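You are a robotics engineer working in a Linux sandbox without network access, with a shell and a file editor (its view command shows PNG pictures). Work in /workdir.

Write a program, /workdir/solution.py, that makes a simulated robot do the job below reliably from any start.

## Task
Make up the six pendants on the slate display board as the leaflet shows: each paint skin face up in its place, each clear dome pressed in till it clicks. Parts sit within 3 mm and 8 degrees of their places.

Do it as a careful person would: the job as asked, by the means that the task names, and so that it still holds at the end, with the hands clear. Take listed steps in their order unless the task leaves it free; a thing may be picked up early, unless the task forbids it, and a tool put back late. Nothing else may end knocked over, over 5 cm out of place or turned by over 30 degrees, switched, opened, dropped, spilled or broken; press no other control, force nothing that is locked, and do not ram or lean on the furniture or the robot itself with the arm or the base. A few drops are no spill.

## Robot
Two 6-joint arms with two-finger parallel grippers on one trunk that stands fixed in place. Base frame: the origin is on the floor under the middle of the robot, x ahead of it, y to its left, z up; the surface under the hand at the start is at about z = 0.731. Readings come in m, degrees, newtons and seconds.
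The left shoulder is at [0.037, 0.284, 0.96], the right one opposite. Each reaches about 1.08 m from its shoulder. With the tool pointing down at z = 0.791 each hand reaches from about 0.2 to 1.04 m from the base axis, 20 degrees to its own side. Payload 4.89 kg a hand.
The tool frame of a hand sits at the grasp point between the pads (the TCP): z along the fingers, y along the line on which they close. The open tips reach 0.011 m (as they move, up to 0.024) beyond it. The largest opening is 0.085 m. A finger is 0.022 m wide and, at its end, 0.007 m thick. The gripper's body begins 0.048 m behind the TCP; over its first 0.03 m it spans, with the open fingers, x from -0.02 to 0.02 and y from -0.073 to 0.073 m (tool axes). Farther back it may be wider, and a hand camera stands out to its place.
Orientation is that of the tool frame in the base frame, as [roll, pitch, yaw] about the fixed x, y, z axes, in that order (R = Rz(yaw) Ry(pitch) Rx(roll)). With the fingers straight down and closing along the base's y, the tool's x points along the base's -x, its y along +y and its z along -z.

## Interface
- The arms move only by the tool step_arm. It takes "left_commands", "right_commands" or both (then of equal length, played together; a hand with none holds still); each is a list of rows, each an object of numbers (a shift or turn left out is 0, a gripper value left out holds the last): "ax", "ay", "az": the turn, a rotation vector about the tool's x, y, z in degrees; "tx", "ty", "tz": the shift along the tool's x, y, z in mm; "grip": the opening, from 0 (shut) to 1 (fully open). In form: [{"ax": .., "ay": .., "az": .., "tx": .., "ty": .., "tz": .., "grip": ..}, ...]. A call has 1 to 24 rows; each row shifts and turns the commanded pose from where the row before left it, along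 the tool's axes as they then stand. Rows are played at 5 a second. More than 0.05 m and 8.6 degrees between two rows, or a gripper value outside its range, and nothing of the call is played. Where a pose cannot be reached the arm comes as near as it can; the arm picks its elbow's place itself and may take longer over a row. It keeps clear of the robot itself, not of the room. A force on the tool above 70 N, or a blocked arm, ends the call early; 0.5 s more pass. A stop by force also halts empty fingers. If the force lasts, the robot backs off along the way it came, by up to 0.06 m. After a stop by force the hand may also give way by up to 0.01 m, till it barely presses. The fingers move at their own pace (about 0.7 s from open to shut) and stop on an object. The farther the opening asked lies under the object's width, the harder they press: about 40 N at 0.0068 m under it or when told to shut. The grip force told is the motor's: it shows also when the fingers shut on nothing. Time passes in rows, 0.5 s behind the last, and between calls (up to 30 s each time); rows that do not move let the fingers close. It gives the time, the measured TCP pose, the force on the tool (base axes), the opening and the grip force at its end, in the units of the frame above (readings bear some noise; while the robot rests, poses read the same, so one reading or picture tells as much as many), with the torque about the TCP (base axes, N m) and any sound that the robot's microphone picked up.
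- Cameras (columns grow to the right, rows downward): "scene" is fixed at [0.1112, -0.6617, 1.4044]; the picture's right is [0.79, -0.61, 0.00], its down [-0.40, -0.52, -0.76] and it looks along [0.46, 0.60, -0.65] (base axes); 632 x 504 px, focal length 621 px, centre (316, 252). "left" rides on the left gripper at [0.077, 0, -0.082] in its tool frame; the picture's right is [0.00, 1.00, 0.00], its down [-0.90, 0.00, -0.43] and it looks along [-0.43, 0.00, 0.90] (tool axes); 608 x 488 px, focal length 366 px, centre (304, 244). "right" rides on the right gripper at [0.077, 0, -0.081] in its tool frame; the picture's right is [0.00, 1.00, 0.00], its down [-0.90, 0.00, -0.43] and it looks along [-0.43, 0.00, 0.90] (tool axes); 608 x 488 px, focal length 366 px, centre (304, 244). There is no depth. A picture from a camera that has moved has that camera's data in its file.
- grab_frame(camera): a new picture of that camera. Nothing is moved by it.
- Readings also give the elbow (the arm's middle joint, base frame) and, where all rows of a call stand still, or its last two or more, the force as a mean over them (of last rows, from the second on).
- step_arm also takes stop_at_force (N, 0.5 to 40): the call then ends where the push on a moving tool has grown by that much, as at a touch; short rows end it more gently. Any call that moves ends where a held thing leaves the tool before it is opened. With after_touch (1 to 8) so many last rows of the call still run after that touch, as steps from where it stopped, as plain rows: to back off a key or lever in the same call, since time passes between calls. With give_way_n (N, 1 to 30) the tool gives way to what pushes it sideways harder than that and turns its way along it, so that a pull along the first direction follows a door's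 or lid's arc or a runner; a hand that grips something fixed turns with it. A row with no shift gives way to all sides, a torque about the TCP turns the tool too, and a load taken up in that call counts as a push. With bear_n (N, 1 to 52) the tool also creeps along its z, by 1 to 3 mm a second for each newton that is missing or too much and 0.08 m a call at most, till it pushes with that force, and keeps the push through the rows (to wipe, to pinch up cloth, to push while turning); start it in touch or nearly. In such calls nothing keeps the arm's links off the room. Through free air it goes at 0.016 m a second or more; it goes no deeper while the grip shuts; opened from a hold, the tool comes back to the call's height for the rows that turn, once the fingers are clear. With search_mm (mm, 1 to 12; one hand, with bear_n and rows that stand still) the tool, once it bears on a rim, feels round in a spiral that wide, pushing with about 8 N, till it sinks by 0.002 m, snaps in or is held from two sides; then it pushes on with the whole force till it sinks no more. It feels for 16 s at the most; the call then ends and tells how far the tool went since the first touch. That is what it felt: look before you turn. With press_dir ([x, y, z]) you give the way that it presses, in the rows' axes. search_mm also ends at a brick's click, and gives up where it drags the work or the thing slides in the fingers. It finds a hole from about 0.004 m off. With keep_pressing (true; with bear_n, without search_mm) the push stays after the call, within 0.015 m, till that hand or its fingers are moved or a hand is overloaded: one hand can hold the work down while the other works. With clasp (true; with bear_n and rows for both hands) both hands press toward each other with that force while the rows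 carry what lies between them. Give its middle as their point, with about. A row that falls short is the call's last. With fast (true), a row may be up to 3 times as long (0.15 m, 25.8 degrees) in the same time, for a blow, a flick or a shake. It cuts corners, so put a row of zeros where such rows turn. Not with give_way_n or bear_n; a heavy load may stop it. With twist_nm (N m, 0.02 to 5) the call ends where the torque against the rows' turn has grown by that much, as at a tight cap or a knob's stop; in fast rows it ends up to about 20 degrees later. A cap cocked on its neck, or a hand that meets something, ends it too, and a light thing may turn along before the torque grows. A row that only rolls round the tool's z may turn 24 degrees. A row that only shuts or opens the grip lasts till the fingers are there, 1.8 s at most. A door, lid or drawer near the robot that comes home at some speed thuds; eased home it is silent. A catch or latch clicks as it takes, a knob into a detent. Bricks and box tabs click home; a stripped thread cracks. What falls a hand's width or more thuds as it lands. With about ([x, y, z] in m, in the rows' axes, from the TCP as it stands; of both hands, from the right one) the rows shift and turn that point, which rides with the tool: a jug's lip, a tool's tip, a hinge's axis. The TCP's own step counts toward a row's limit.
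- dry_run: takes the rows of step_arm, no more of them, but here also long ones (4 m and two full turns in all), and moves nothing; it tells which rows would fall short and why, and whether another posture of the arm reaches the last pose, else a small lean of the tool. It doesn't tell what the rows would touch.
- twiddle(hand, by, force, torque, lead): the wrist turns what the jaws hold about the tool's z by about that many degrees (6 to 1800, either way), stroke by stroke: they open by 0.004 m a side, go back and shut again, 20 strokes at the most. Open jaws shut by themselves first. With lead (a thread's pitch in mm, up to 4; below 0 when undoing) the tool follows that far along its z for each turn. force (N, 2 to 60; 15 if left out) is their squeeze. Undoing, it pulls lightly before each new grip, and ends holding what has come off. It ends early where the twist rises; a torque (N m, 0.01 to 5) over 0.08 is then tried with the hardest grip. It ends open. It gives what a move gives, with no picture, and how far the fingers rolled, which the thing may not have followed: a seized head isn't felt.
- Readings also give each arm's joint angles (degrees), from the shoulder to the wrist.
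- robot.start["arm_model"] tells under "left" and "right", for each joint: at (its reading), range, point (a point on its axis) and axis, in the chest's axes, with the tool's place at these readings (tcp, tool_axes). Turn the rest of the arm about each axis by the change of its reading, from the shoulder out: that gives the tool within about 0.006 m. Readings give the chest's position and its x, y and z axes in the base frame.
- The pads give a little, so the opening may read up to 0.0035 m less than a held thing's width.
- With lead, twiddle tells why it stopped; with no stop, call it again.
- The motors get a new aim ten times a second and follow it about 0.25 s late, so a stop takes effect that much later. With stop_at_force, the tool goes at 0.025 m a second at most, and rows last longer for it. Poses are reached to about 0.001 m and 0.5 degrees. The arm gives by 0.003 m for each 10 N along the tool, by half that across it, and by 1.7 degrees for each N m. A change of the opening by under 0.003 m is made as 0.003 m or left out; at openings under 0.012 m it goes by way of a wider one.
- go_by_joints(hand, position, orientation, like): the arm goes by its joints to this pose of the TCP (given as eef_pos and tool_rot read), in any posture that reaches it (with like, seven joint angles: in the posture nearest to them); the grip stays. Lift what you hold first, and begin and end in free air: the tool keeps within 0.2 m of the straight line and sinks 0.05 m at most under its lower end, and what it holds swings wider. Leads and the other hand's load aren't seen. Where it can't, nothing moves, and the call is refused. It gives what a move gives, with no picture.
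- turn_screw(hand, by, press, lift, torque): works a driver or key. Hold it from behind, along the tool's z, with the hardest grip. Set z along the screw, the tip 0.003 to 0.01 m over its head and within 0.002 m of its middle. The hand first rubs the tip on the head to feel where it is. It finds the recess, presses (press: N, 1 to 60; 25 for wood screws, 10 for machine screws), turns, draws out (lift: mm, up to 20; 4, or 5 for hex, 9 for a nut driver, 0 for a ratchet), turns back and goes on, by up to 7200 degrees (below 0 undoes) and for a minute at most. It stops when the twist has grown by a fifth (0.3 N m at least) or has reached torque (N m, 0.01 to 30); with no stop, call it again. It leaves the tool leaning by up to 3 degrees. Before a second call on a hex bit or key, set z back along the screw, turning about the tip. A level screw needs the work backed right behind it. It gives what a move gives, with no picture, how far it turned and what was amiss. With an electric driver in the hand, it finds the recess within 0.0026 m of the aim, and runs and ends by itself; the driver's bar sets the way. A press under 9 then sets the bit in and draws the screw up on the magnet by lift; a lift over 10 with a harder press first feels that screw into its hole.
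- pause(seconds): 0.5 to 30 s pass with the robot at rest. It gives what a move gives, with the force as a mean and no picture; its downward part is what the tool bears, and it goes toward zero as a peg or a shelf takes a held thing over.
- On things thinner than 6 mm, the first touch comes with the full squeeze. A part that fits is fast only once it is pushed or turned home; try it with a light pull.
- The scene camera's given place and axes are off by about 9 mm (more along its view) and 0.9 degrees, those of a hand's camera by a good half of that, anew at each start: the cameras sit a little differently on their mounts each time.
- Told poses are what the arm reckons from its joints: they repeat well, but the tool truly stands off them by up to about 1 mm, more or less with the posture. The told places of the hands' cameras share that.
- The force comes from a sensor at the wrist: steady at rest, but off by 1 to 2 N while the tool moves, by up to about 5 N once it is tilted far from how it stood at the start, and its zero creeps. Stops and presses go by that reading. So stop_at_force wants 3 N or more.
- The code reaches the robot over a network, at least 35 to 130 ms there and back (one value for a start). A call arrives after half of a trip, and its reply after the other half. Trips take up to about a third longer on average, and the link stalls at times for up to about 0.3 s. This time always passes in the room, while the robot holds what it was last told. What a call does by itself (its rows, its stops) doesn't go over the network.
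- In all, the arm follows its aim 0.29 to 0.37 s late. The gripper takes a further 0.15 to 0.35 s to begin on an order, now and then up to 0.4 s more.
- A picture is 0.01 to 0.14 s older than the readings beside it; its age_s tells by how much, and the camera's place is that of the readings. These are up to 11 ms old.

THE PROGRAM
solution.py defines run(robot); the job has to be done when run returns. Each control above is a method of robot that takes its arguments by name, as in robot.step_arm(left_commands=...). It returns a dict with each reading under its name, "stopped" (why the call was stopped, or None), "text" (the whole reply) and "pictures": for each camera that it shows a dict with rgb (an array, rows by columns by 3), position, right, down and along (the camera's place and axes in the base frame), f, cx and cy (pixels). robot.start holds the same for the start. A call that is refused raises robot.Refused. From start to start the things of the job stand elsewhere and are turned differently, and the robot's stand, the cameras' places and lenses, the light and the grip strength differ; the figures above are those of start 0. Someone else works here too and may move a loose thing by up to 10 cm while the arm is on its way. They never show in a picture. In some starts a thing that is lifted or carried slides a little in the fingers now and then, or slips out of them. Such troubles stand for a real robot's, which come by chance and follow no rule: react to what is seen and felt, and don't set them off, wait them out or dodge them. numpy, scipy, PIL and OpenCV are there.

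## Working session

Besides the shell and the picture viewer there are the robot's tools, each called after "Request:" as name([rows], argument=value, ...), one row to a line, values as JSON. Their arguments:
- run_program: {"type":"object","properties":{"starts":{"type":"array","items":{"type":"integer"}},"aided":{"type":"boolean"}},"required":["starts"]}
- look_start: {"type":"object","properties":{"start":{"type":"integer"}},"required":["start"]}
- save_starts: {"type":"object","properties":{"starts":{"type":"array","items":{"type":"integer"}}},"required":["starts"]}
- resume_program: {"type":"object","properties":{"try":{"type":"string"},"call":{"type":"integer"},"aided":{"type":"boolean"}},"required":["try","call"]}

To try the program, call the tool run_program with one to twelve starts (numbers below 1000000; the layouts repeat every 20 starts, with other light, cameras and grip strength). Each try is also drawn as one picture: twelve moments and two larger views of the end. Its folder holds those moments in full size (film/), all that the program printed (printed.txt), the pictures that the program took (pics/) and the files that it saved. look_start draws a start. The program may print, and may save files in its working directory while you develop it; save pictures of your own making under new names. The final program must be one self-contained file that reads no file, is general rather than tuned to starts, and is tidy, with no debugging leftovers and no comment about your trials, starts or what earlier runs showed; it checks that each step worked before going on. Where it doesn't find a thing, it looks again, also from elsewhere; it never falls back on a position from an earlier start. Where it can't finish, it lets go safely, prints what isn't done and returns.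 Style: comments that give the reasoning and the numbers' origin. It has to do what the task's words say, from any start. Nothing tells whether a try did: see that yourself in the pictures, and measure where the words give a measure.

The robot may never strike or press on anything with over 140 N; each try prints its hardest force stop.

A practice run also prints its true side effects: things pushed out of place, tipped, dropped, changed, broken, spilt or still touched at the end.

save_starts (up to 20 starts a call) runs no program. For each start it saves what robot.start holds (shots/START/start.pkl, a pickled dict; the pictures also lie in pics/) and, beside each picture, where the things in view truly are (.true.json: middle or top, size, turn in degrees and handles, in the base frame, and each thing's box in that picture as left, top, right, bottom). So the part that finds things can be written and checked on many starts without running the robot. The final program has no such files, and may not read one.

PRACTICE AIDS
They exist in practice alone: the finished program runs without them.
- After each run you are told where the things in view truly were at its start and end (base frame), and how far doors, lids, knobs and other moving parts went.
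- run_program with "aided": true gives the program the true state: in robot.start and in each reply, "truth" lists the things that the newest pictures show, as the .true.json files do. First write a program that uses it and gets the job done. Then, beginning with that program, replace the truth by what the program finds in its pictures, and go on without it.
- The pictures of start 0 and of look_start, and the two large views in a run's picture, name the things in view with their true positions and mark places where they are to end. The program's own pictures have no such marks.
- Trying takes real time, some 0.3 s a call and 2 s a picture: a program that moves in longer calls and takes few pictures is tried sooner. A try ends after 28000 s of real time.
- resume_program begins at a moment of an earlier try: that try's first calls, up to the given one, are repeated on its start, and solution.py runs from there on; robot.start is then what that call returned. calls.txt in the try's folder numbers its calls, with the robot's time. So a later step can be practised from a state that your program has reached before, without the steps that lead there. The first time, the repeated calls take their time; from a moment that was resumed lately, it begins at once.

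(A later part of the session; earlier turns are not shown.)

View /workdir/runs/048_start417/film.png

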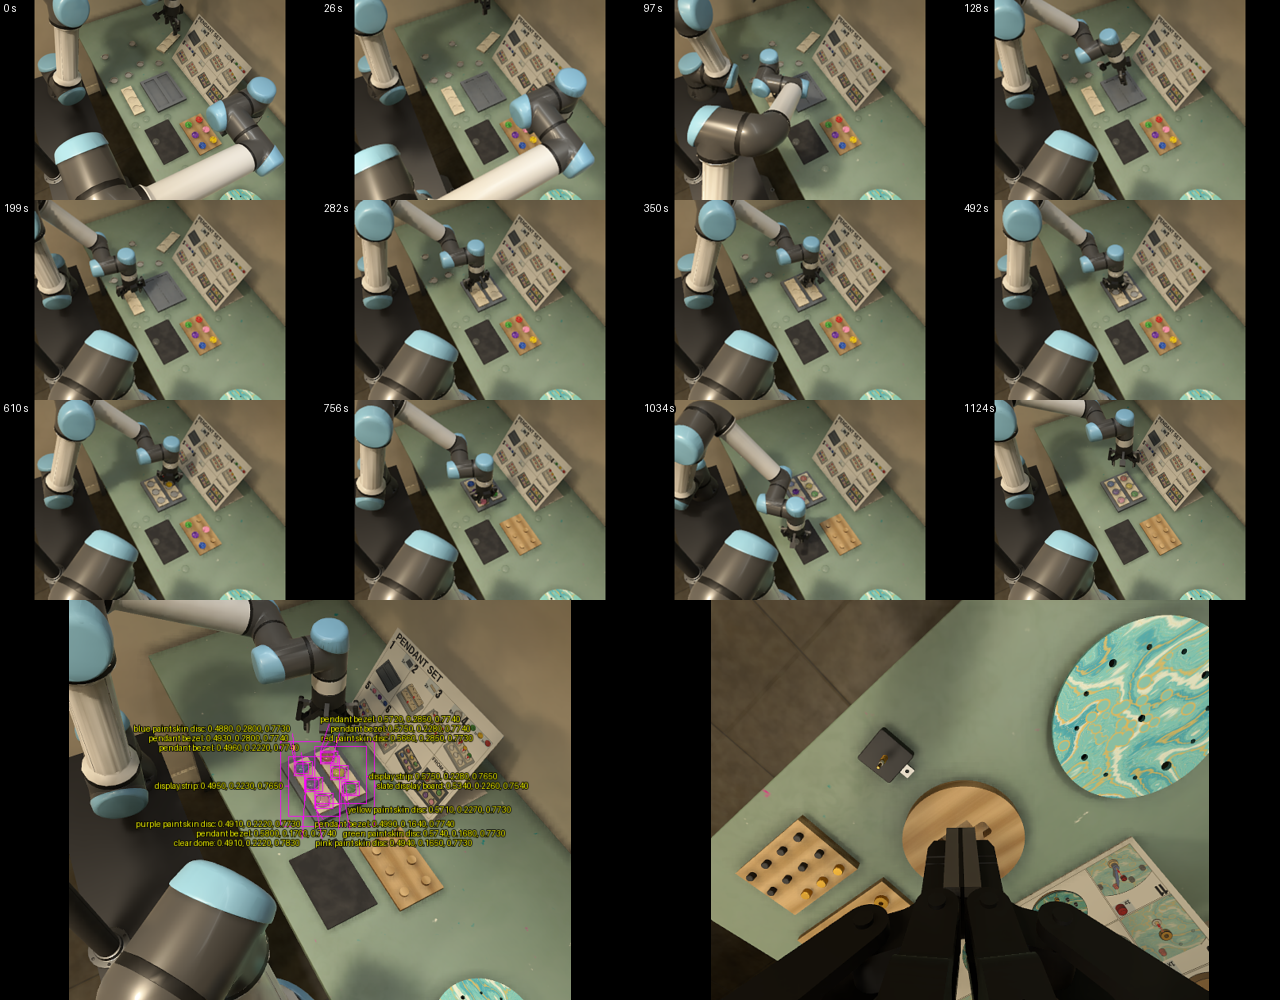

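```bash
cd /workdir; cat > dev/ends.py <<'E'
import glob,sys,cv2,numpy as np
ims=[]
for d in sorted(glob.glob('/workdir/runs/%s*'%sys.argv[1])):
    p=sorted(glob.glob(d+'/pics/*.png'))[-1]
    im=cv2.imread(p)
    im=np.uint8(np.clip(im*(110/im[:330].mean()),0,255))[20:340,90:520].copy()
    cv2.putText(im,d[-3:],(5,20),0,.7,(0,255,255),2); ims.append(im)
while len(ims)%3: ims.append(ims[0]*0)
cv2.imwrite('/workdir/pics/ends_%s.png'%sys.argv[1],np.vstack([np.hstack(ims[i:i+3]) for i in range(0,len(ims),3)]))
E
python dev/ends.py 048; ls runs/048_start417/pics | tail -4
```

```text
683_left.json
683_left.png
685_left.json
685_left.png
```

View /workdir/pics/ends_048.png

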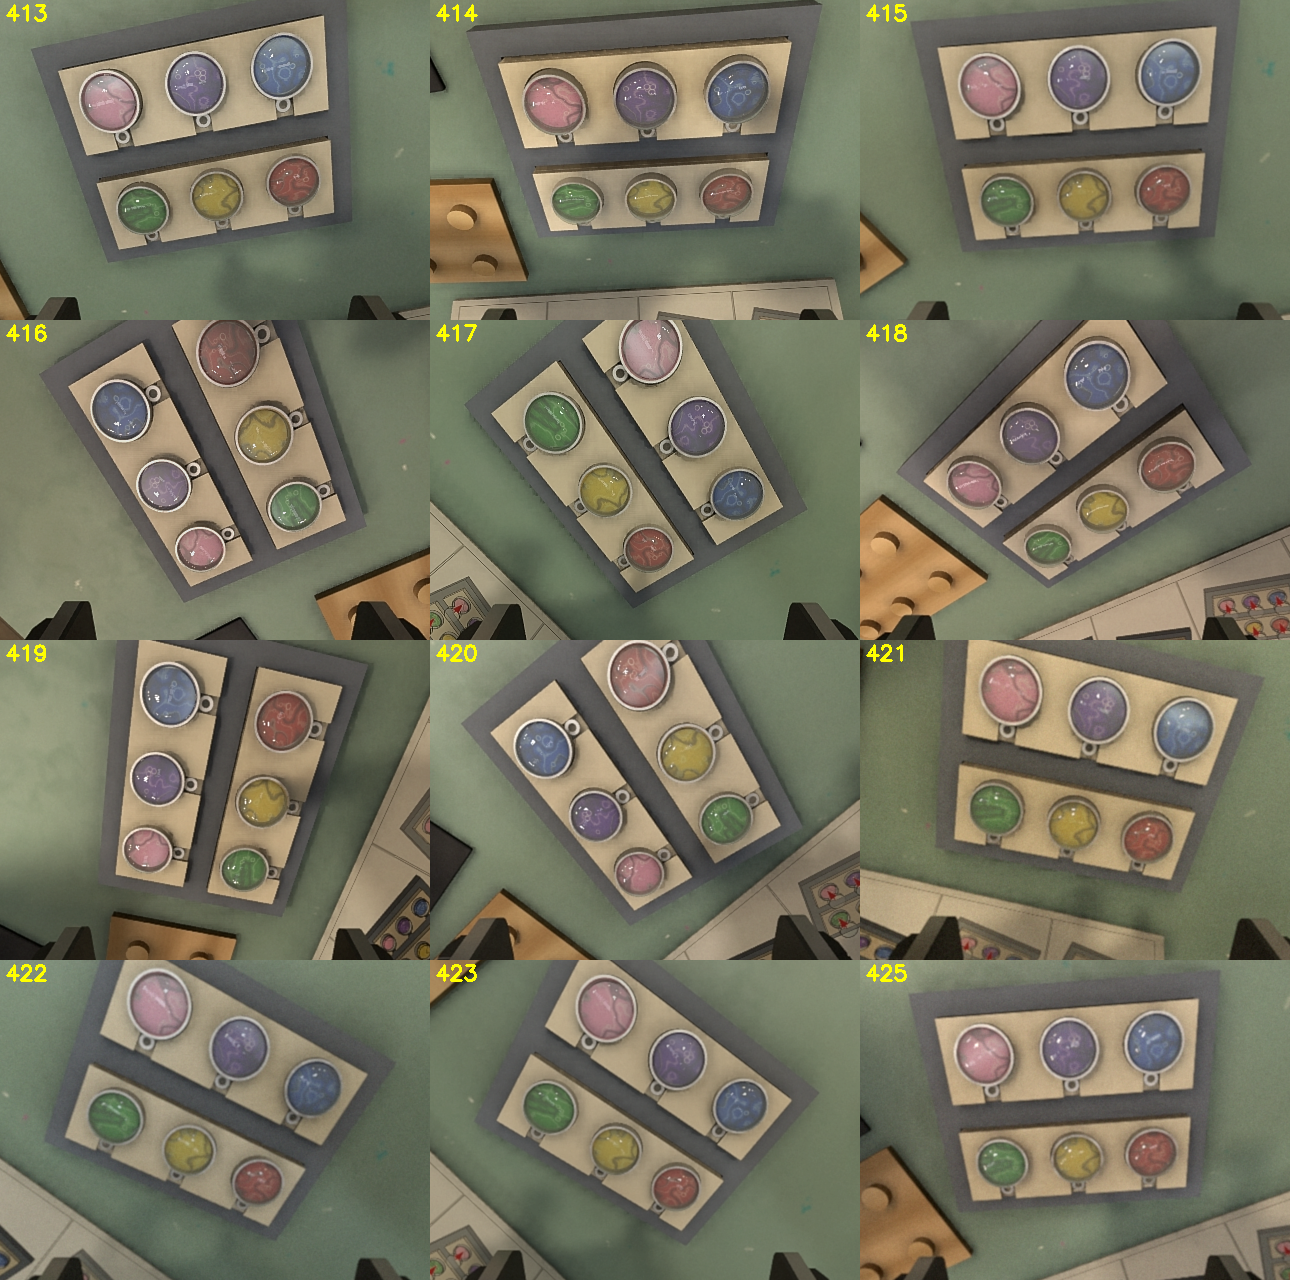

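```bash
cd /workdir; cmp solution.py runs/048_start417/solution.py && echo same; wc -l src/p*.py; cat src/p5.py | sed -n 1,420p
```

```text
same
   229 src/p1.py
   301 src/p2.py
   504 src/p3.py
   352 src/p4.py
   696 src/p5.py
  2082 total


# ------------------------------------------------------------------- the job

# How far above its foot the tips hold a part: a little more than it sinks into its seat.
# Skin and dome have too low a side for that; they are let go in the bezel's mouth.
BITE = {STRIP: 6.5, BEZEL: 5.5, SKIN: 0.3, DOME: 3.2}
# How far under its width the grip is asked to close: 7 gives the full force.
SQUEEZE = {STRIP: 7, BEZEL: 7, SKIN: 4, DOME: 7}


def grasp(shape, yaw, lean, along=0, higher=0):
    """A tool pose in the part's frame. A leaning hand holds with the lower corner of its pads."""
    inset = 10 * np.sqrt(abs(lean) / 45)
    height = BITE[shape] + higher + (10 - inset) * np.sin(np.radians(abs(lean)))
    return (flat(along, 0, height, yaw) @ DOWN @ pose(turn=(0, lean, 0))
            @ pose((np.sign(lean) * inset, 0, -tip_of(shape.width))))


class Seat:
    """A place that the leaflet shows a part in."""

    def __init__(self, name, shape, parent, local, colour=None):
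        self.name, self.shape, self.colour = name, shape, colour
        self.parent, self.local = parent, local
        self.part, self.tries = None, 0

    @property
    def holder(self):
        return self.parent.part

    @property
    def yaw(self):
        return self.parent.yaw if self.parent else yaw_of(self.part.pose)

    @property
    def pose(self):
        return flat(*apply(self.holder.pose, self.local[:3, 3]), self.yaw)

    @property
    def depth(self):
        return self.holder.shape.height - self.local[2, 3]

    def choices(self):
        """The poses that fill it; only a dome may be turned at will."""
        yaws = range(0, 360, 30) if self.shape is DOME else [0]
        return [self.pose @ flat(0, 0, 0, yaw) for yaw in yaws]


def plain_ways(part):
    """The ways to hold a part: tool poses at the part and relative to its place, and costs."""
    shape = part.shape
    # Bezels and skins have 16 facets; pads that closed on a corner would turn them.
    yaws = np.arange(11.25, 360, 22.5) if shape.round else (0, 180)
    options = np.array(list(itertools.product(
        yaws, (0, 8, -8, 16, -16, 28, -28, 40), (0,) if shape.round else (0, 25, -25, 50, -50),
        (0,) if part.level else (0.3 - BITE[shape], 0, 1.8))))
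    grasps = np.array([grasp(shape, *option) for option in options])
    _, lean, along, higher = options.T
    return part.pose @ grasps, grasps, abs(lean) + 0.3 * abs(along) + 4 * higher


def turning_ways(part):
    """The like for an overturned part. The hand grips it across a level diameter and swings
    from one lean to another; tilted by less than 70, a part that is let go falls on its foot.
    At the table the camera limits the lean to -50, and the wrist to 65."""
    shape, (x, y, _) = part.shape, part.pose[:3, 2]
    base = flat(*part.middle - shape.middle, np.degrees(np.arctan2(y, x)))
    # If leaning has failed where the part fell, that is first taken elsewhere.
    leans, ways = (0,) if len(part.failures) > 1 else (0, 25, -25, 45, -50, 65), []
    for yaw, first, second in itertools.product(range(0, 360, 15), leans, leans):
        pick, release = base @ grasp(shape, yaw, first), grasp(shape, 0, second)
        in_hand = inv(pick) @ part.pose
        loop = apply(part.pose, (0, 27, 2)) - part.middle
        pinched = shape is BEZEL and abs(loop @ pick[:3, 1]) > 15 and loop[2] > -8
        if abs(in_hand[1, 2]) < 0.1 and not pinched:
            left = tilt_of(release @ in_hand)
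            if left < 67 or first == second == 0:  # the latter only brings it into the open
                ways.append((pick, raised(release, -shape.bottom(release @ in_hand)),
                             0.3 * (abs(first) + abs(second)) + left))
    return [np.array(column) for column in zip(*ways)]


class Transfer:
    """The best way for one arm to take a part to one of some places, and what it costs."""

    def __init__(self, arm, part, places):
        shape, table = part.shape, arm.table
        self.arm, self.part = arm, part
        picks, releases, cost = part.overturned and turning_ways(part) or plain_ways(part)
        # The outsides of the fingers, opened by 3 mm a side, and of the gripper's body,
        # at the grip and on the way down to it.
        half, tip = shape.width / 2 + 3, tip_of(shape.width)
        outside = [(x, side * (half + y), tip - z) for side in (-1, 1) for x in (-11, -4, 4, 11)
                   for y, z in ((0, 0), (7, 0), (14, 10), (16, 25), (25, 42))]
        outside += itertools.product((-22, 22), range(-72, 73, 18), (-35, -48, -62))
        fingers = np.hstack([carried(picks, outside) + (0, 0, rise) for rise in (0.8, 10)])
        gaps = np.where(fingers[..., 2].min(axis=1) > table.z, 12.0, 0)
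        for thing in table.neighbours(part):
            # A finger that stays above a thing is not in its way, however near.
            over = fingers[..., 2] > apply(thing.pose, thing.shape.hull)[:, 2].max()
            gaps = np.minimum(gaps, np.where(over, 12, thing.distance(fingers)).min(axis=1))
        turns, failures = arm.posture(picks)[3], part.failures.count(arm)
        cost += (self.cramp(picks) + np.where(gaps < 0.5, np.inf, 1.5 * (12 - gaps))
                 + 100 * abs(picks[:, 2, 1]) + 0.02 * abs(turns - arm.posture(arm.aim[None])[3])
                 # After each failure, the hand tries from another side.
                 + min(3, failures) * (5 + 5 * np.cos(np.radians(2 * turns + 137 * failures))))
        costs = [cost + self.cramp(tools) + 0.01 * abs(arm.posture(tools)[3] - turns)
                 for tools in np.array(places)[:, None] @ releases]
        self.choice, best = np.unravel_index(np.argmin(costs), np.shape(costs))
        self.cost, self.grasp = np.min(costs), inv(part.pose) @ picks[best]
        self.place = places[self.choice] @ releases[best] @ inv(self.grasp)
        self.opening = shape.width + 6 + np.clip(gaps[best] - 2, 0, 8)

    def cramp(self, tools):
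        """A cost for working at these poses: none with ample room, endless without any."""
        arm, table = self.arm, self.arm.table
        room = np.minimum(*(arm.room(raised(tools, rise), alone=True) for rise in (0, 50)))
        # A leaning hand comes low, but nothing stands higher than the pendants, at 46 mm.
        centres = carried(tools, arm.BODY[:, :3])
        low = centres[..., 2] - arm.BODY[:, 3] < table.z + 46
        gaps = np.full(low.shape, np.inf)
        gaps[low] = np.min([thing.distance(centres[low]) for thing in table.things
                            if thing is not self.part], axis=0)
        blocked = (room < 2) | (gaps < arm.BODY[:, 3]).any(axis=1)
        return np.where(blocked, np.inf, 0.4 * np.maximum(0, 30 - room))


class Job:
    """The leaflet's steps, and the skills that they take."""

    TRIES = 16  # rounds for one seat before it is given up

    def __init__(self, robot):
        self.robot, self.table = robot, Table()
        self.arm, other = Arm(robot, "left", self.table), Arm(robot, "right", self.table)
        self.arm.other, other.other = other, self.arm
        self.board = Seat("board", BOARD, None, None)
        strips = [Seat(f"{row} strip", STRIP, self.board, recess)
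                  for row, recess in zip(("upper", "lower"), RECESSES)]
        bezels, skins, domes = [], [], []
        for strip, colours in zip(strips, COLOURS):
            for pocket, colour in zip(POCKETS, colours):
                bezels.append(Seat(f"bezel of the {colour} pendant", BEZEL, strip, pocket))
                skins.append(Seat(f"{colour} skin", SKIN, bezels[-1], SKIN_SEAT, colour))
                domes.append(Seat(f"dome of the {colour} pendant", DOME, bezels[-1], DOME_SEAT))
        self.seats = strips + bezels + skins + domes
        self.part = None  # the one being worked on
        self.first_hold = None  # its pose in the tool when the fingers closed
        self.missed = None  # where a part was last looked for
        self.patterns = {}  # each skin's marbling, the right way up

    # -- getting to know the table

    def survey(self):
        """Look round from above the start, where there is room, then find the board."""
        table, views = self.table, []
        for arm in (self.arm, self.arm.other):
            arm.travel(flat(arm.aim[0, 3] - 60, arm.aim[1, 3], table.z + 410) @ DOWN, OPEN)
            home = arm.aim[:3, 3]
            for yaw, lean in ((0, 25), (0, -20), (arm.side * 80, 0), (0, 0)):
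                path = between(arm.aim, flat(*home, yaw) @ DOWN @ pose(turn=(0, lean, 0)))
                if arm.room(path).min() >= min(0, arm.room([arm.aim])[0] - 3):
                    arm.follow(path + path[-1:])
                views.append(arm.picture())
            arm.gains = white_balance(views[-4:])
        for view in views:
            view.develop()
        self.map(views)
        further = self.sweep(self.arm.aim[:3, 3], 800, 470)
        while not any(apart(board.pose, leaflet) < LEAFLET_WIDTH
                      for board in table.all(BOARD) for leaflet in table.leaflets):
            views.append(next(further, None))
            if views[-1] is None:
                raise Trouble("the board and its leaflet were not found")
            self.map(views[-1:])
        self.board.part = table.all(BOARD)[0]
        table.surveyed, table.z = True, self.board.part.pose[2, 3]
        for arm in (self.arm.other, self.arm):  # now, while the board is bare
            self.attempt(self.use, arm)
        # With the true height and camera, the same pictures give a better map.
        table.seen[:] = table.green[:] = False
        for thing in table.things:
            thing.sighting = np.inf
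        self.map(views)
        for view in views:
            table.spot_round(view)
        table.find_clutter()
        self.attempt(self.look, self.board.part.middle, 300)
        # Board and rest look the same both ways round; "up" is the way toward the leaflet.
        for thing in table.all(BOARD) + table.all(REST):
            backward = thing.pose[:3, 1] @ table.frame[:3, 0] < 0
            thing.pose = flat(*thing.pose[:2, 3], table.z, yaw_of(thing.pose) + 180 * backward)

    def map(self, views):
        for view in views:
            self.table.chart(view)
            self.table.spot_large(view)
        self.table.find_leaflets()

    def switch_to(self, arm):
        arm.other.park()
        self.arm = arm

    def use(self, arm):
        """Let this arm work, after calibrating it on the best thing that it can get round."""
        self.switch_to(arm)
        for attempt in range(6):
            if arm.calibrated:
                return
            anchors = [thing for thing in self.table.things if thing.shape in (BOARD, STRIP, REST)
                       and not any(seat.part and seat.holder is thing for seat in self.seats)]
            # The hand gets round all that lies 400 to 800 mm from the shoulder.
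            anchors.sort(key=lambda thing: max(200, abs(apart(thing.pose, pose(arm.base)) - 600)))
            anchor = anchors[attempt // 2 % len(anchors)]
            if not self.attempt(arm.calibrate, anchor):
                self.attempt(self.look, anchor.middle, 350)
            elif not arm.other.calibrated:
                self.table.z = anchor.pose[2, 3]  # at first, all these stand on the top
        if not arm.calibrated:
            raise Trouble(f"the {arm.name} camera could not be calibrated")

    def look(self, point, distance):
        view = self.arm.look_at(point, distance)
        if view is None:
            raise Trouble("the hand cannot get a view of the place")
        self.table.spot(view)

    def tour(self, centre, radius, distance):
        """Points that cover the table round a centre if seen from this distance, working
        outward. For each, an arm that can see it takes over."""
        points = [point for point in self.table.lattice(0.6 * distance, 0.25 * distance)
                  if norm((point - centre)[:2]) < radius] or [centre]
        for arm in (self.arm, self.arm.other):
            pending, points = points, []
            while pending:
                pending.sort(key=lambda at: norm((at - centre)[:2]) + apart(pose(at), arm.aim))
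                point = pending.pop(0)
                if len(arm.viewpoints(point, distance, 0, alone=True)):
                    self.switch_to(arm)
                    yield point
                else:
                    points.append(point)

    def sweep(self, centre, radius, distance):
        return filter(None, (self.arm.look_at(point, distance)
                             for point in self.tour(centre, radius, distance)))

    def hunt(self, seat):
        """Search for a part, a look at a time: round the place where one went missing, then
        everywhere, then near that place for one that has fallen on edge, then from closer up."""
        for radius, distance in ((0, 320), (260, 300), (750, 380), (250, 250), (750, 240)):
            for point in self.tour(self.missed, radius, distance):
                if radius == 250:
                    part = Thing(seat.shape, pose(point), seat.colour)
                    part.level, part.spread = False, 80
                    yield self.attempt(self.measure, part)
                else:
                    yield self.attempt(self.look, point, distance)

    def find(self, seat):
        """A loose part for a seat: the nearest that is known, else one searched for."""
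        for _ in itertools.chain([None], self.hunt(seat)):
            parts = [part for part in self.table.all(seat.shape)
                     if not part.seated and part.colour == seat.colour]
            if parts:
                # One that has fallen comes first, as it may be in the way.
                return min(parts, key=lambda part: (len(part.failures) // 3, part.level,
                                                    apart(part.pose, seat.pose)))
        seat.tries += self.TRIES // 2
        raise Trouble("no such part was found")

    # -- taking a part

    def direct(self, part, seat):
        """The better arm's transfer of a part into a seat; changing arms costs a little."""
        return min((Transfer(arm, part, seat.choices()) for arm in (self.arm, self.arm.other)),
                   key=lambda transfer: (transfer.cost + 8 * (transfer.arm is not self.arm),
                                         norm(part.middle - transfer.arm.base)))

    def plan(self, part, seat):
        """The transfer to make next, if any, and whether it ends in the seat. If no arm can do
        that in one grip, or the part does not lie on its foot, it first goes to a free spot."""
        transfer = self.direct(part, seat)
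        if part.level and not part.overturned and transfer.cost < 55:
            return transfer, True
        front = self.board.part.middle - 120 * self.table.frame[:3, 0]
        spots = self.table.free_spots(part)
        openness = np.minimum(self.table.bareness(spots, part), 130) * 4 * part.overturned
        detour = norm(spots - front, axis=1) + 0.7 * norm(spots - part.middle, axis=1)
        spots = spots[np.argsort(detour - openness)]
        makeshift = None
        for spot, arm in itertools.product(spots[:150:3], (self.arm, self.arm.other)):
            transfer = Transfer(arm, part, [flat(*spot, yaw) for yaw in range(0, 360, 30)])
            there = Thing(part.shape, flat(*spot, yaw_of(transfer.place)))
            if (transfer.cost < np.inf and apart(there.pose, part.pose) > 60
                    and self.direct(there, seat).cost < 30):
                if tilt_of(transfer.place) < 70:
                    return transfer, False
                makeshift = makeshift or transfer
        return makeshift, False

    def stand_over(self, *stance):
        """Bring an upright hand over a point, changing arms if need be; returns that arm."""
        if len(self.arm.stands(*stance)) == 0 < len(self.arm.other.stands(*stance)):
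            self.use(self.arm.other)
        self.arm.stand_over(*stance)
        return self.arm

    def drag(self, part):
        """Draw a part that the fingers cannot get round into the open, under their shut tips."""
        hull = apply(part.pose, part.shape.hull)
        hindrances = [thing for thing in self.table.neighbours(part)
                      if thing.top > hull[:, 2].min() + 2]
        if any(thing.shape is BEZEL and thing.distance(hull).max() < 1.5 for thing in hindrances):
            raise Trouble("the part lies deep in a bezel, where the fingers cannot move it")

        def freedom(yaw):
            way = hull + np.outer((10, 20, 30), flat(0, 0, 0, yaw)[:3, 1])[:, None]
            inward = apply(inv(self.table.frame), way)[..., 0] - self.table.low[0] - 30
            gaps = [thing.beside(way) for thing in hindrances] + [self.table.room(way) - 80, inward]
            return np.minimum(np.min(gaps, axis=2), 30).sum() + 3 * np.min(gaps)

        yaw = max(range(0, 360, 15), key=freedom)
        arm = self.stand_over((*part.middle[:2], hull[:, 2].max()), (yaw, yaw + 180), 0)
        if arm.feel(np.ptp(hull[:, 2])) < hull[:, 2].min() + 1.8:
            self.table.forget(part)
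            raise Trouble("the part is not felt where it is seen")
        shift = pose(30 * flat(0, 0, 0, yaw)[:3, 1])
        arm.play([arm.aim] * 3 + between(arm.aim, shift @ arm.aim, stride=3), bear_n=TOUCH)
        part.pose, part.spread = shift @ part.pose, 45
        arm.rise(CARRY)

    def measure(self, part, yaw=None):
        """Look at a part from several sides, and list it only if it is there. Returns the views."""
        distance = part.spread + (170 if part.shape.round else 270)
        views = self.arm.look_twice(part.middle, distance, 40, yaw)
        if part.shape.round and not part.level:
            views += filter(None, [self.arm.look_across(part.middle, distance, views)])
        self.table.forget(part)
        if self.table.locate(views, part):
            self.table.things.append(part)
        return views

    def examine(self, transfer):
        """Measure the part that is to be taken, and take note of what lies round it."""
        part, table = transfer.part, self.table
        self.missed = part.middle
        views = self.measure(part, yaw_of(part.pose @ transfer.grasp))
        if part not in table.things:
            self.look(self.missed, 330)
            raise Trouble("the part is no longer where it was seen")
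        table.spot(views[0], large=not (part.shape.round and part.level), keep=part)
        if part.shape is SKIN:
            self.orient(part, least_glare(views, part.pose))

    def orient(self, skin, view):
        """Give a skin's pose the turn of its marbling. On the rest, that stands as in the
        leaflet; anywhere else, it is compared with how it looked there."""
        rests = self.table.all(REST)
        posted = skin.level and abs(skin.pose[2, 3] - self.table.z - POST.height) < 0.1
        if posted or skin.colour not in self.patterns:
            yaw = yaw_of(rests[0].pose) if rests else yaw_of(self.table.frame) - 90
            skin.pose = skin.pose @ flat(0, 0, 0, yaw - yaw_of(skin.pose))
            self.patterns[skin.colour] = patterns_of(view, [skin.pose])
        else:
            shifts = itertools.product(np.linspace(-2, 2, 9), repeat=2)  # its middle may be off
            spectra = patterns_of(view, [skin.pose @ flat(x, y, 0) for x, y in shifts])
            likeness = np.fft.irfft((spectra * self.patterns[skin.colour].conj()).sum(axis=1), 360)
            skin.pose = skin.pose @ flat(0, 0, 0, np.argmax(likeness.max(axis=0)))

    def pick(self, transfer):
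        arm, part, shape = self.arm, transfer.part, transfer.part.shape
        goal = part.pose @ transfer.grasp
        tips = apply(goal, [(x, 0, tip_of(shape.width)) for x in (-10, 10)])
        above = apply(part.pose, shape.hull)[:, 2].max() - tips[:, 2].min() + 6
        arm.travel(raised(goal, above + 32), OPEN)
        arm.grip(transfer.opening)
        arm.arrive(raised(goal, above), 2)
        if not part.overturned:  # from so steep a lean the camera would add nothing
            where, score = fit([arm.picture()], shape.edges, part.pose, LYING, 6)
            if score < 0.33:
                part.spread = 45
                raise Trouble("the part is not under the fingers")
            part.pose, goal = where, where @ transfer.grasp
        if apart(goal, arm.pose) > 0.8:
            arm.arrive(raised(goal, above), 0.7)
        arm.lower(above, 3)
        if arm.pose[2, 3] - goal[2, 3] > 2:
            raise Trouble("the fingers met something on the way down")
        arm.grip(shape.width - SQUEEZE[shape])
        arm.held, arm.in_hand = part, inv(arm.pose) @ part.pose
        if not arm.holding():
            arm.let_go()
            raise Trouble("the fingers did not close on the part")
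        arm.in_hand[1, 3] -= apply(arm.in_hand, shape.middle)[1]  # the pads have centred it
        if not part.overturned:
            where, score = fit([arm.picture()], shape.edges, arm.pose @ arm.in_hand,
                               np.array([2, 1, 0.1, 0.2, 0.2, 3]), 3)
            if score > CHANCE:
                arm.in_hand = inv(arm.pose) @ where
        self.first_hold = arm.in_hand
        arm.rise(CARRY + 15 * part.overturned)

    def check_hold(self):
        """Measure how the part sits in the fingers, where its weight may have drawn it down.
        Returns the view with the part masked, for measuring what is below."""
        arm, part, view = self.arm, self.arm.held, self.arm.picture()
        leeway = np.array([0.3, 0.3, 2, 1, 1, 0.5] if part.shape.round else [1, 0.5, 2, 1, 6, 0.5])
        where, score = max((fit([view], part.shape.edges, raised(arm.pose @ self.first_hold, -drop),
                                leeway, 0) for drop in (0, 1.5, 3, 4.5, 6)), key=SCORE)
        if score > CHANCE:
            arm.in_hand = inv(arm.pose) @ where
            arm.in_hand[2, 3] = max(arm.in_hand[2, 3], self.first_hold[2, 3])
        part.pose = arm.pose @ arm.in_hand
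        return view.without([part])

    # -- putting it down

    def carry(self, place, aside=0):
```

```bash
cd /workdir; cat src/p5.py | sed -n 421,900p
```

```text
        """Bring the held part over a place, or so far beside it toward the camera's side."""
        arm, shape = self.arm, self.arm.held.shape
        for share in (1, 0.5, 0):
            goal = place @ inv(arm.in_hand)
            goal[:2, 3] += share * aside * unit(goal[:2, 0])
            goal[2, 3] += self.table.z + CARRY - BITE[shape] - shape.bottom(place)
            if arm.room([goal])[0] > 0:
                break
        arm.travel(goal)
        arm.follow([goal])

    def lay_down(self, place):
        """Set the held part on the bare table."""
        arm, part = self.arm, self.arm.held
        self.carry(place)
        self.check_hold()
        self.carry(place)
        height = (place @ inv(arm.in_hand))[2, 3]
        arm.lower(arm.aim[2, 3] - height + 2, 3)
        if arm.pose[2, 3] > height + 11:  # more than a loop that points down can make
            self.table.avoid(place[:3, 3])
            raise Trouble("something lies on the spot")
        arm.let_go()
        part.pose = flat(*place[:2, 3], self.table.z, yaw_of(place))
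        part.level = tilt_of(place) < 5
        part.spread = Thing.SPREAD + min(40, int(tilt_of(place) / 2))  # tilted, it may tumble
        arm.rise(CARRY)

    def locate_holder(self, seat, views):
        """Measure what the seat is part of; says whether it is where it should be."""
        holder = seat.holder
        edges, others = holder.shape.edges, []
        if holder.shape is BEZEL:
            edges = BEZEL.outline  # the rest is hidden by pocket and skin
        else:
            others = [other.part for other in self.seats if other.part and other.holder is holder]
        views = [view.without(others) for view in views]
        where, score = max((fit(views, edges, holder.pose, LYING, slide) for slide in (0, 7)),
                           key=SCORE)
        if score > 0.5:
            yaw = seat.yaw if holder.shape is BEZEL else yaw_of(where)
            holder.pose = flat(*where[:2, 3], holder.pose[2, 3], yaw)
        return score > 0.5

    def insert(self, seat, choice):
        """Lower the held part into its seat and let go."""
        arm, shape = self.arm, seat.shape
        # From a little aside, the camera sees past a round part, or to the end of a recess.
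        self.carry(seat.choices()[choice], -32 if shape.round else 45)
        if not self.locate_holder(seat, [self.check_hold()]):
            raise Trouble(f"the {seat.holder.shape.name} is not where it was")
        self.carry(seat.choices()[choice])
        # By this depth, the part or the fingers have come down. A dome is let go just before,
        # as the touch would shake the skin under it round.
        depth, beyond = min(seat.depth, BITE[shape]), -1.2 if shape is DOME else 1.5

        def probe(shift):
            """Lower the part so far off the seat's middle; returns how deep it gets."""
            goal = seat.choices()[choice] @ inv(arm.in_hand) @ pose((*shift, 0))
            arm.arrive(raised(goal, seat.depth + 8))
            arm.lower(8 + depth + beyond)
            sunk = seat.holder.top - (arm.pose @ arm.in_hand)[2, 3]
            if sunk < -5:
                raise Trouble("something lies on the seat")
            return sunk

        # Recesses and pockets have 0.6 mm of play, so probes 1 mm apart cannot all miss.
        # A bezel's mouth is flared, and one does for it.
        depths, flared = {}, seat.holder.shape is BEZEL
        for shift in ((0, 0), (1, 0), (-1, 0), (0, 1), (0, -1), (2, 0), (-2, 0)):
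            depths[shift] = probe(shift)
            # A part that has slid down unseen seems to stop short, but less so in its seat.
            if flared or depths[shift] - min(0, *depths.values()) > depth - 1.4:
                break
        else:
            probe(max(depths, key=lambda shift: depths[shift] - 0.5 * norm(shift)))
        arm.let_go()
        arm.rise(CARRY)

    def sits(self, seat, part):
        """Look whether a part is in its seat, well within 3 mm and 8 degrees."""
        views = self.arm.look_twice(seat.pose[:3, 3], 190 if part.shape.round else 290, 35)
        if not self.table.locate(views, part):
            return False
        cover = [] if part.shape is SKIN else [part]  # a skin lies under the bezel's rim
        self.locate_holder(seat, [view.without(cover) for view in views])
        error = offset(seat.pose @ pose(part.shape.middle), part.pose @ pose(part.shape.middle))
        if part.shape is SKIN:
            self.orient(part, least_glare(views, part.pose))
            error[3:] = 0  # the shiny wall blurs its tilt, but so low down it must lie flat
        low = error[2] < (1.8 if part.shape.round else 3)  # on the rim it would be 4 or more
        return low and norm(error[:2]) < 1.8 and norm(error[3:]) < 6

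    def gather(self, seat):
        """Push a skin or dome that hangs on the rim into the mouth: the fingers close on
        the bezel's axis just above the rim, from two directions."""
        narrow, wide = seat.shape.width + 0.6, 62
        point = apply(seat.holder.pose, (0, 0, BEZEL.height + 0.8 + tip_of(narrow) - tip_of(wide)))
        for yaw in (seat.yaw + 45, seat.yaw - 45):
            arm = self.stand_over(point, (yaw, yaw + 180), wide)
            if not arm.lower(10, 2):
                arm.grip(narrow)
                arm.grip(narrow + 10)
            arm.rise(CARRY)

    def straighten(self, seat, skin):
        """If a skin has spun in falling into its bezel, turn it back under the shut fingertips."""
        for _ in range(4):
            turn = wrapped(yaw_of(skin.pose) - seat.yaw)
            if abs(turn) < 4:  # half of what is allowed
                return
            face = apply(seat.pose, (0, 0, SKIN.height))
            arm = self.stand_over(face, yaw_of(self.arm.aim) + np.arange(0, 360, 30), 0)
            if abs(arm.feel() - face[2]) < 4:
                path = between(arm.aim, arm.aim @ flat(0, 0, 0, turn))  # the tool's z points down
                free = np.minimum.accumulate(arm.room(path)) > 0
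                path = [arm.aim] * 3 + path[:free.sum()]
                arm.play(path + path[-1:] * 2, bear_n=2 * TOUCH)
            arm.rise(CARRY)
            if not self.sits(seat, skin):
                return

    def press(self, seat):
        """Press a dome home with the shut fingertips; says whether it clicked."""
        home = apply(seat.pose, (0, 0, DOME.height))
        arm = self.stand_over(home, yaw_of(self.arm.aim) + np.arange(0, 360, 30), 0)
        # In the mouth a dome stands 1.5 mm proud; on the rim it would be 4.7.
        if abs(arm.feel() - home[2]) < 3.7:
            for force in (14, 26, 38, 52):  # push fits take up to 45 N
                if force > 14 and "snap" in arm.heard:
                    break
                arm.play([arm.aim] * 6, bear_n=force)
            # The arm has yielded by about 0.5 mm for each newton, which is taken back first.
            arm.play(between(arm.aim, raised(arm.aim, 36), stride=12) + [raised(arm.aim, 36)])
        arm.rise(CARRY)
        return "snap" in arm.heard + arm.other.heard

    def accept(self, seat, part):
        """Note that a part sits in its seat."""
        x, y = (part.pose if seat.shape in (STRIP, BEZEL) else seat.pose)[:2, 3]
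        part.pose = flat(x, y, seat.pose[2, 3], yaw_of(part.pose))
        seat.part, part.seated, part.level = part, True, True
        self.arm.heard = self.arm.other.heard = ""
        for thing in self.table.all(part.shape):
            if apart(thing.pose, part.pose) <= 12:
                self.table.forget(thing)
        self.table.things.insert(0, part)

    def secure(self, seat, part):
        """Make a part that has come down on its seat sit in it; says whether it does."""
        for second in (False, True) if seat.holder.shape is BEZEL else (False,):
            if second:
                self.gather(seat)
            if self.press(seat) if seat.shape is DOME else self.sits(seat, part):
                if seat.shape is SKIN and not self.attempt(self.straighten, seat, part):
                    self.arm.rise(CARRY)
                self.accept(seat, part)
                return True
        return False

    # -- the loop

    def fill(self, seat):
        """One round for a seat: fetch a part and put it in, or at least nearer."""
        part = self.part = self.find(seat)
        transfer = self.direct(part, seat)
        for _ in range(3):
            self.use(transfer.arm)
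            self.examine(transfer)
            if apart(part.pose, seat.pose) < 12 and self.secure(seat, part):
                return
            transfer, final = self.plan(part, seat)
            if transfer is None:
                self.drag(part)
                return
            if transfer.arm is self.arm:
                break
        self.use(transfer.arm)
        self.pick(transfer)
        if not final:
            self.lay_down(transfer.place)
            part.failures.clear()
            return
        self.insert(seat, transfer.choice)
        if not self.secure(seat, part):
            part.level = False
            raise Trouble("the part does not sit in its seat")

    def empty_hand(self):
        """Lay the held part on the nearest free spot; failing that, on whatever is below."""
        arm, part = self.arm, self.arm.held
        for _ in range(3):
            held = arm.pose @ arm.in_hand
            places = [pose(spot - (*held[:2, 3], part.shape.bottom(held))) @ held
                      for spot in self.table.free_spots(part)]
            places = [place for place in places if arm.room([place @ inv(arm.in_hand)])[0] > 20]
            if arm.held and places:
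                self.attempt(self.lay_down, min(places, key=lambda place: apart(place, arm.pose)))
                arm.rise(CARRY)
        if arm.held:
            arm.lower(CARRY + 20, 3)
            arm.let_go()
            part.level, part.spread = False, 45
            arm.rise(CARRY)

    def recover(self, seat):
        """After trouble, empty the hand safely and take a fresh look at the work."""
        arm, part = self.arm, self.part
        arm.rise(CARRY)
        if arm.held:
            self.empty_hand()
            self.look(self.board.part.middle, 350)
            self.follow_board()
            empty = not any(other.part for other in self.seats if other.parent is seat.parent)
            if empty and seat.parent.parent and not self.sits(seat.parent, seat.holder):
                seat.holder.seated, seat.holder.spread, seat.parent.part = False, 80, None
        elif part and part.spread > 45 and apart(part.pose, seat.pose) < 25:
            self.secure(seat, part)  # it may have fallen right into its seat
        # A dome that has fallen into the mouth cannot be seen there, only felt.
        if seat.shape is DOME and not seat.part and self.press(seat):
            self.accept(seat, Thing(DOME, seat.pose))

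    def follow_board(self):
        """What sits on the board goes along if that is moved."""
        for seat in self.seats:
            if seat.part and apart(seat.part.pose, seat.pose) > 3:
                seat.part.pose = seat.pose

    def next_seat(self):
        """The first open seat in the leaflet's order that has all its parts under it."""
        for index, seat in enumerate(self.seats):
            under = [seat.parent] + [other for other in self.seats[:index]
                                     if other.shape is SKIN and other.parent is seat.parent]
            if not seat.part and seat.tries < self.TRIES and all(other.part for other in under):
                return seat
        return None

    def review(self):
        """A last look at the whole: each pendant must still be within 3 mm of its place."""
        views = self.arm.look_twice(self.board.part.middle, 290, 25)
        self.locate_holder(self.seats[0], views)
        for seat in self.seats:
            if seat.part and seat.shape is BEZEL:
                place = self.board.part.pose @ seat.parent.local @ seat.local
                where, score = fit(views, BEZEL.outline, place, LYING)
                if score < CHANCE or apart(where, place) > 3:
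                    seat.part = None

    def attempt(self, step, *arguments):
        """Run a step; says whether it went through. A picture with nothing usable in it can
        leave the numerics without data, which also only calls for another look."""
        try:
            step(*arguments)
        except (Trouble, self.robot.Refused, cv2.error, ValueError) as trouble:
            print("Trouble:", trouble)
            return False
        return True

    def work(self):
        if any(self.attempt(self.survey) for _ in range(2)):
            self.missed = self.board.part.pose[:3, 3]
            while seat := self.next_seat():
                seat.tries, self.part = seat.tries + 1, None
                if not self.attempt(self.fill, seat):
                    if self.part:
                        self.part.failures.append(self.arm)
                    any(self.attempt(self.recover, seat) for _ in range(3))
                self.follow_board()
            self.attempt(self.review)
        self.attempt(self.arm.rise, 150)
        missing = [seat.name for seat in self.seats if not seat.part]
        print("Not done: " + ", ".join(missing) if missing else "All six pendants are made up.")


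def run(robot):
    Job(robot).work()
```

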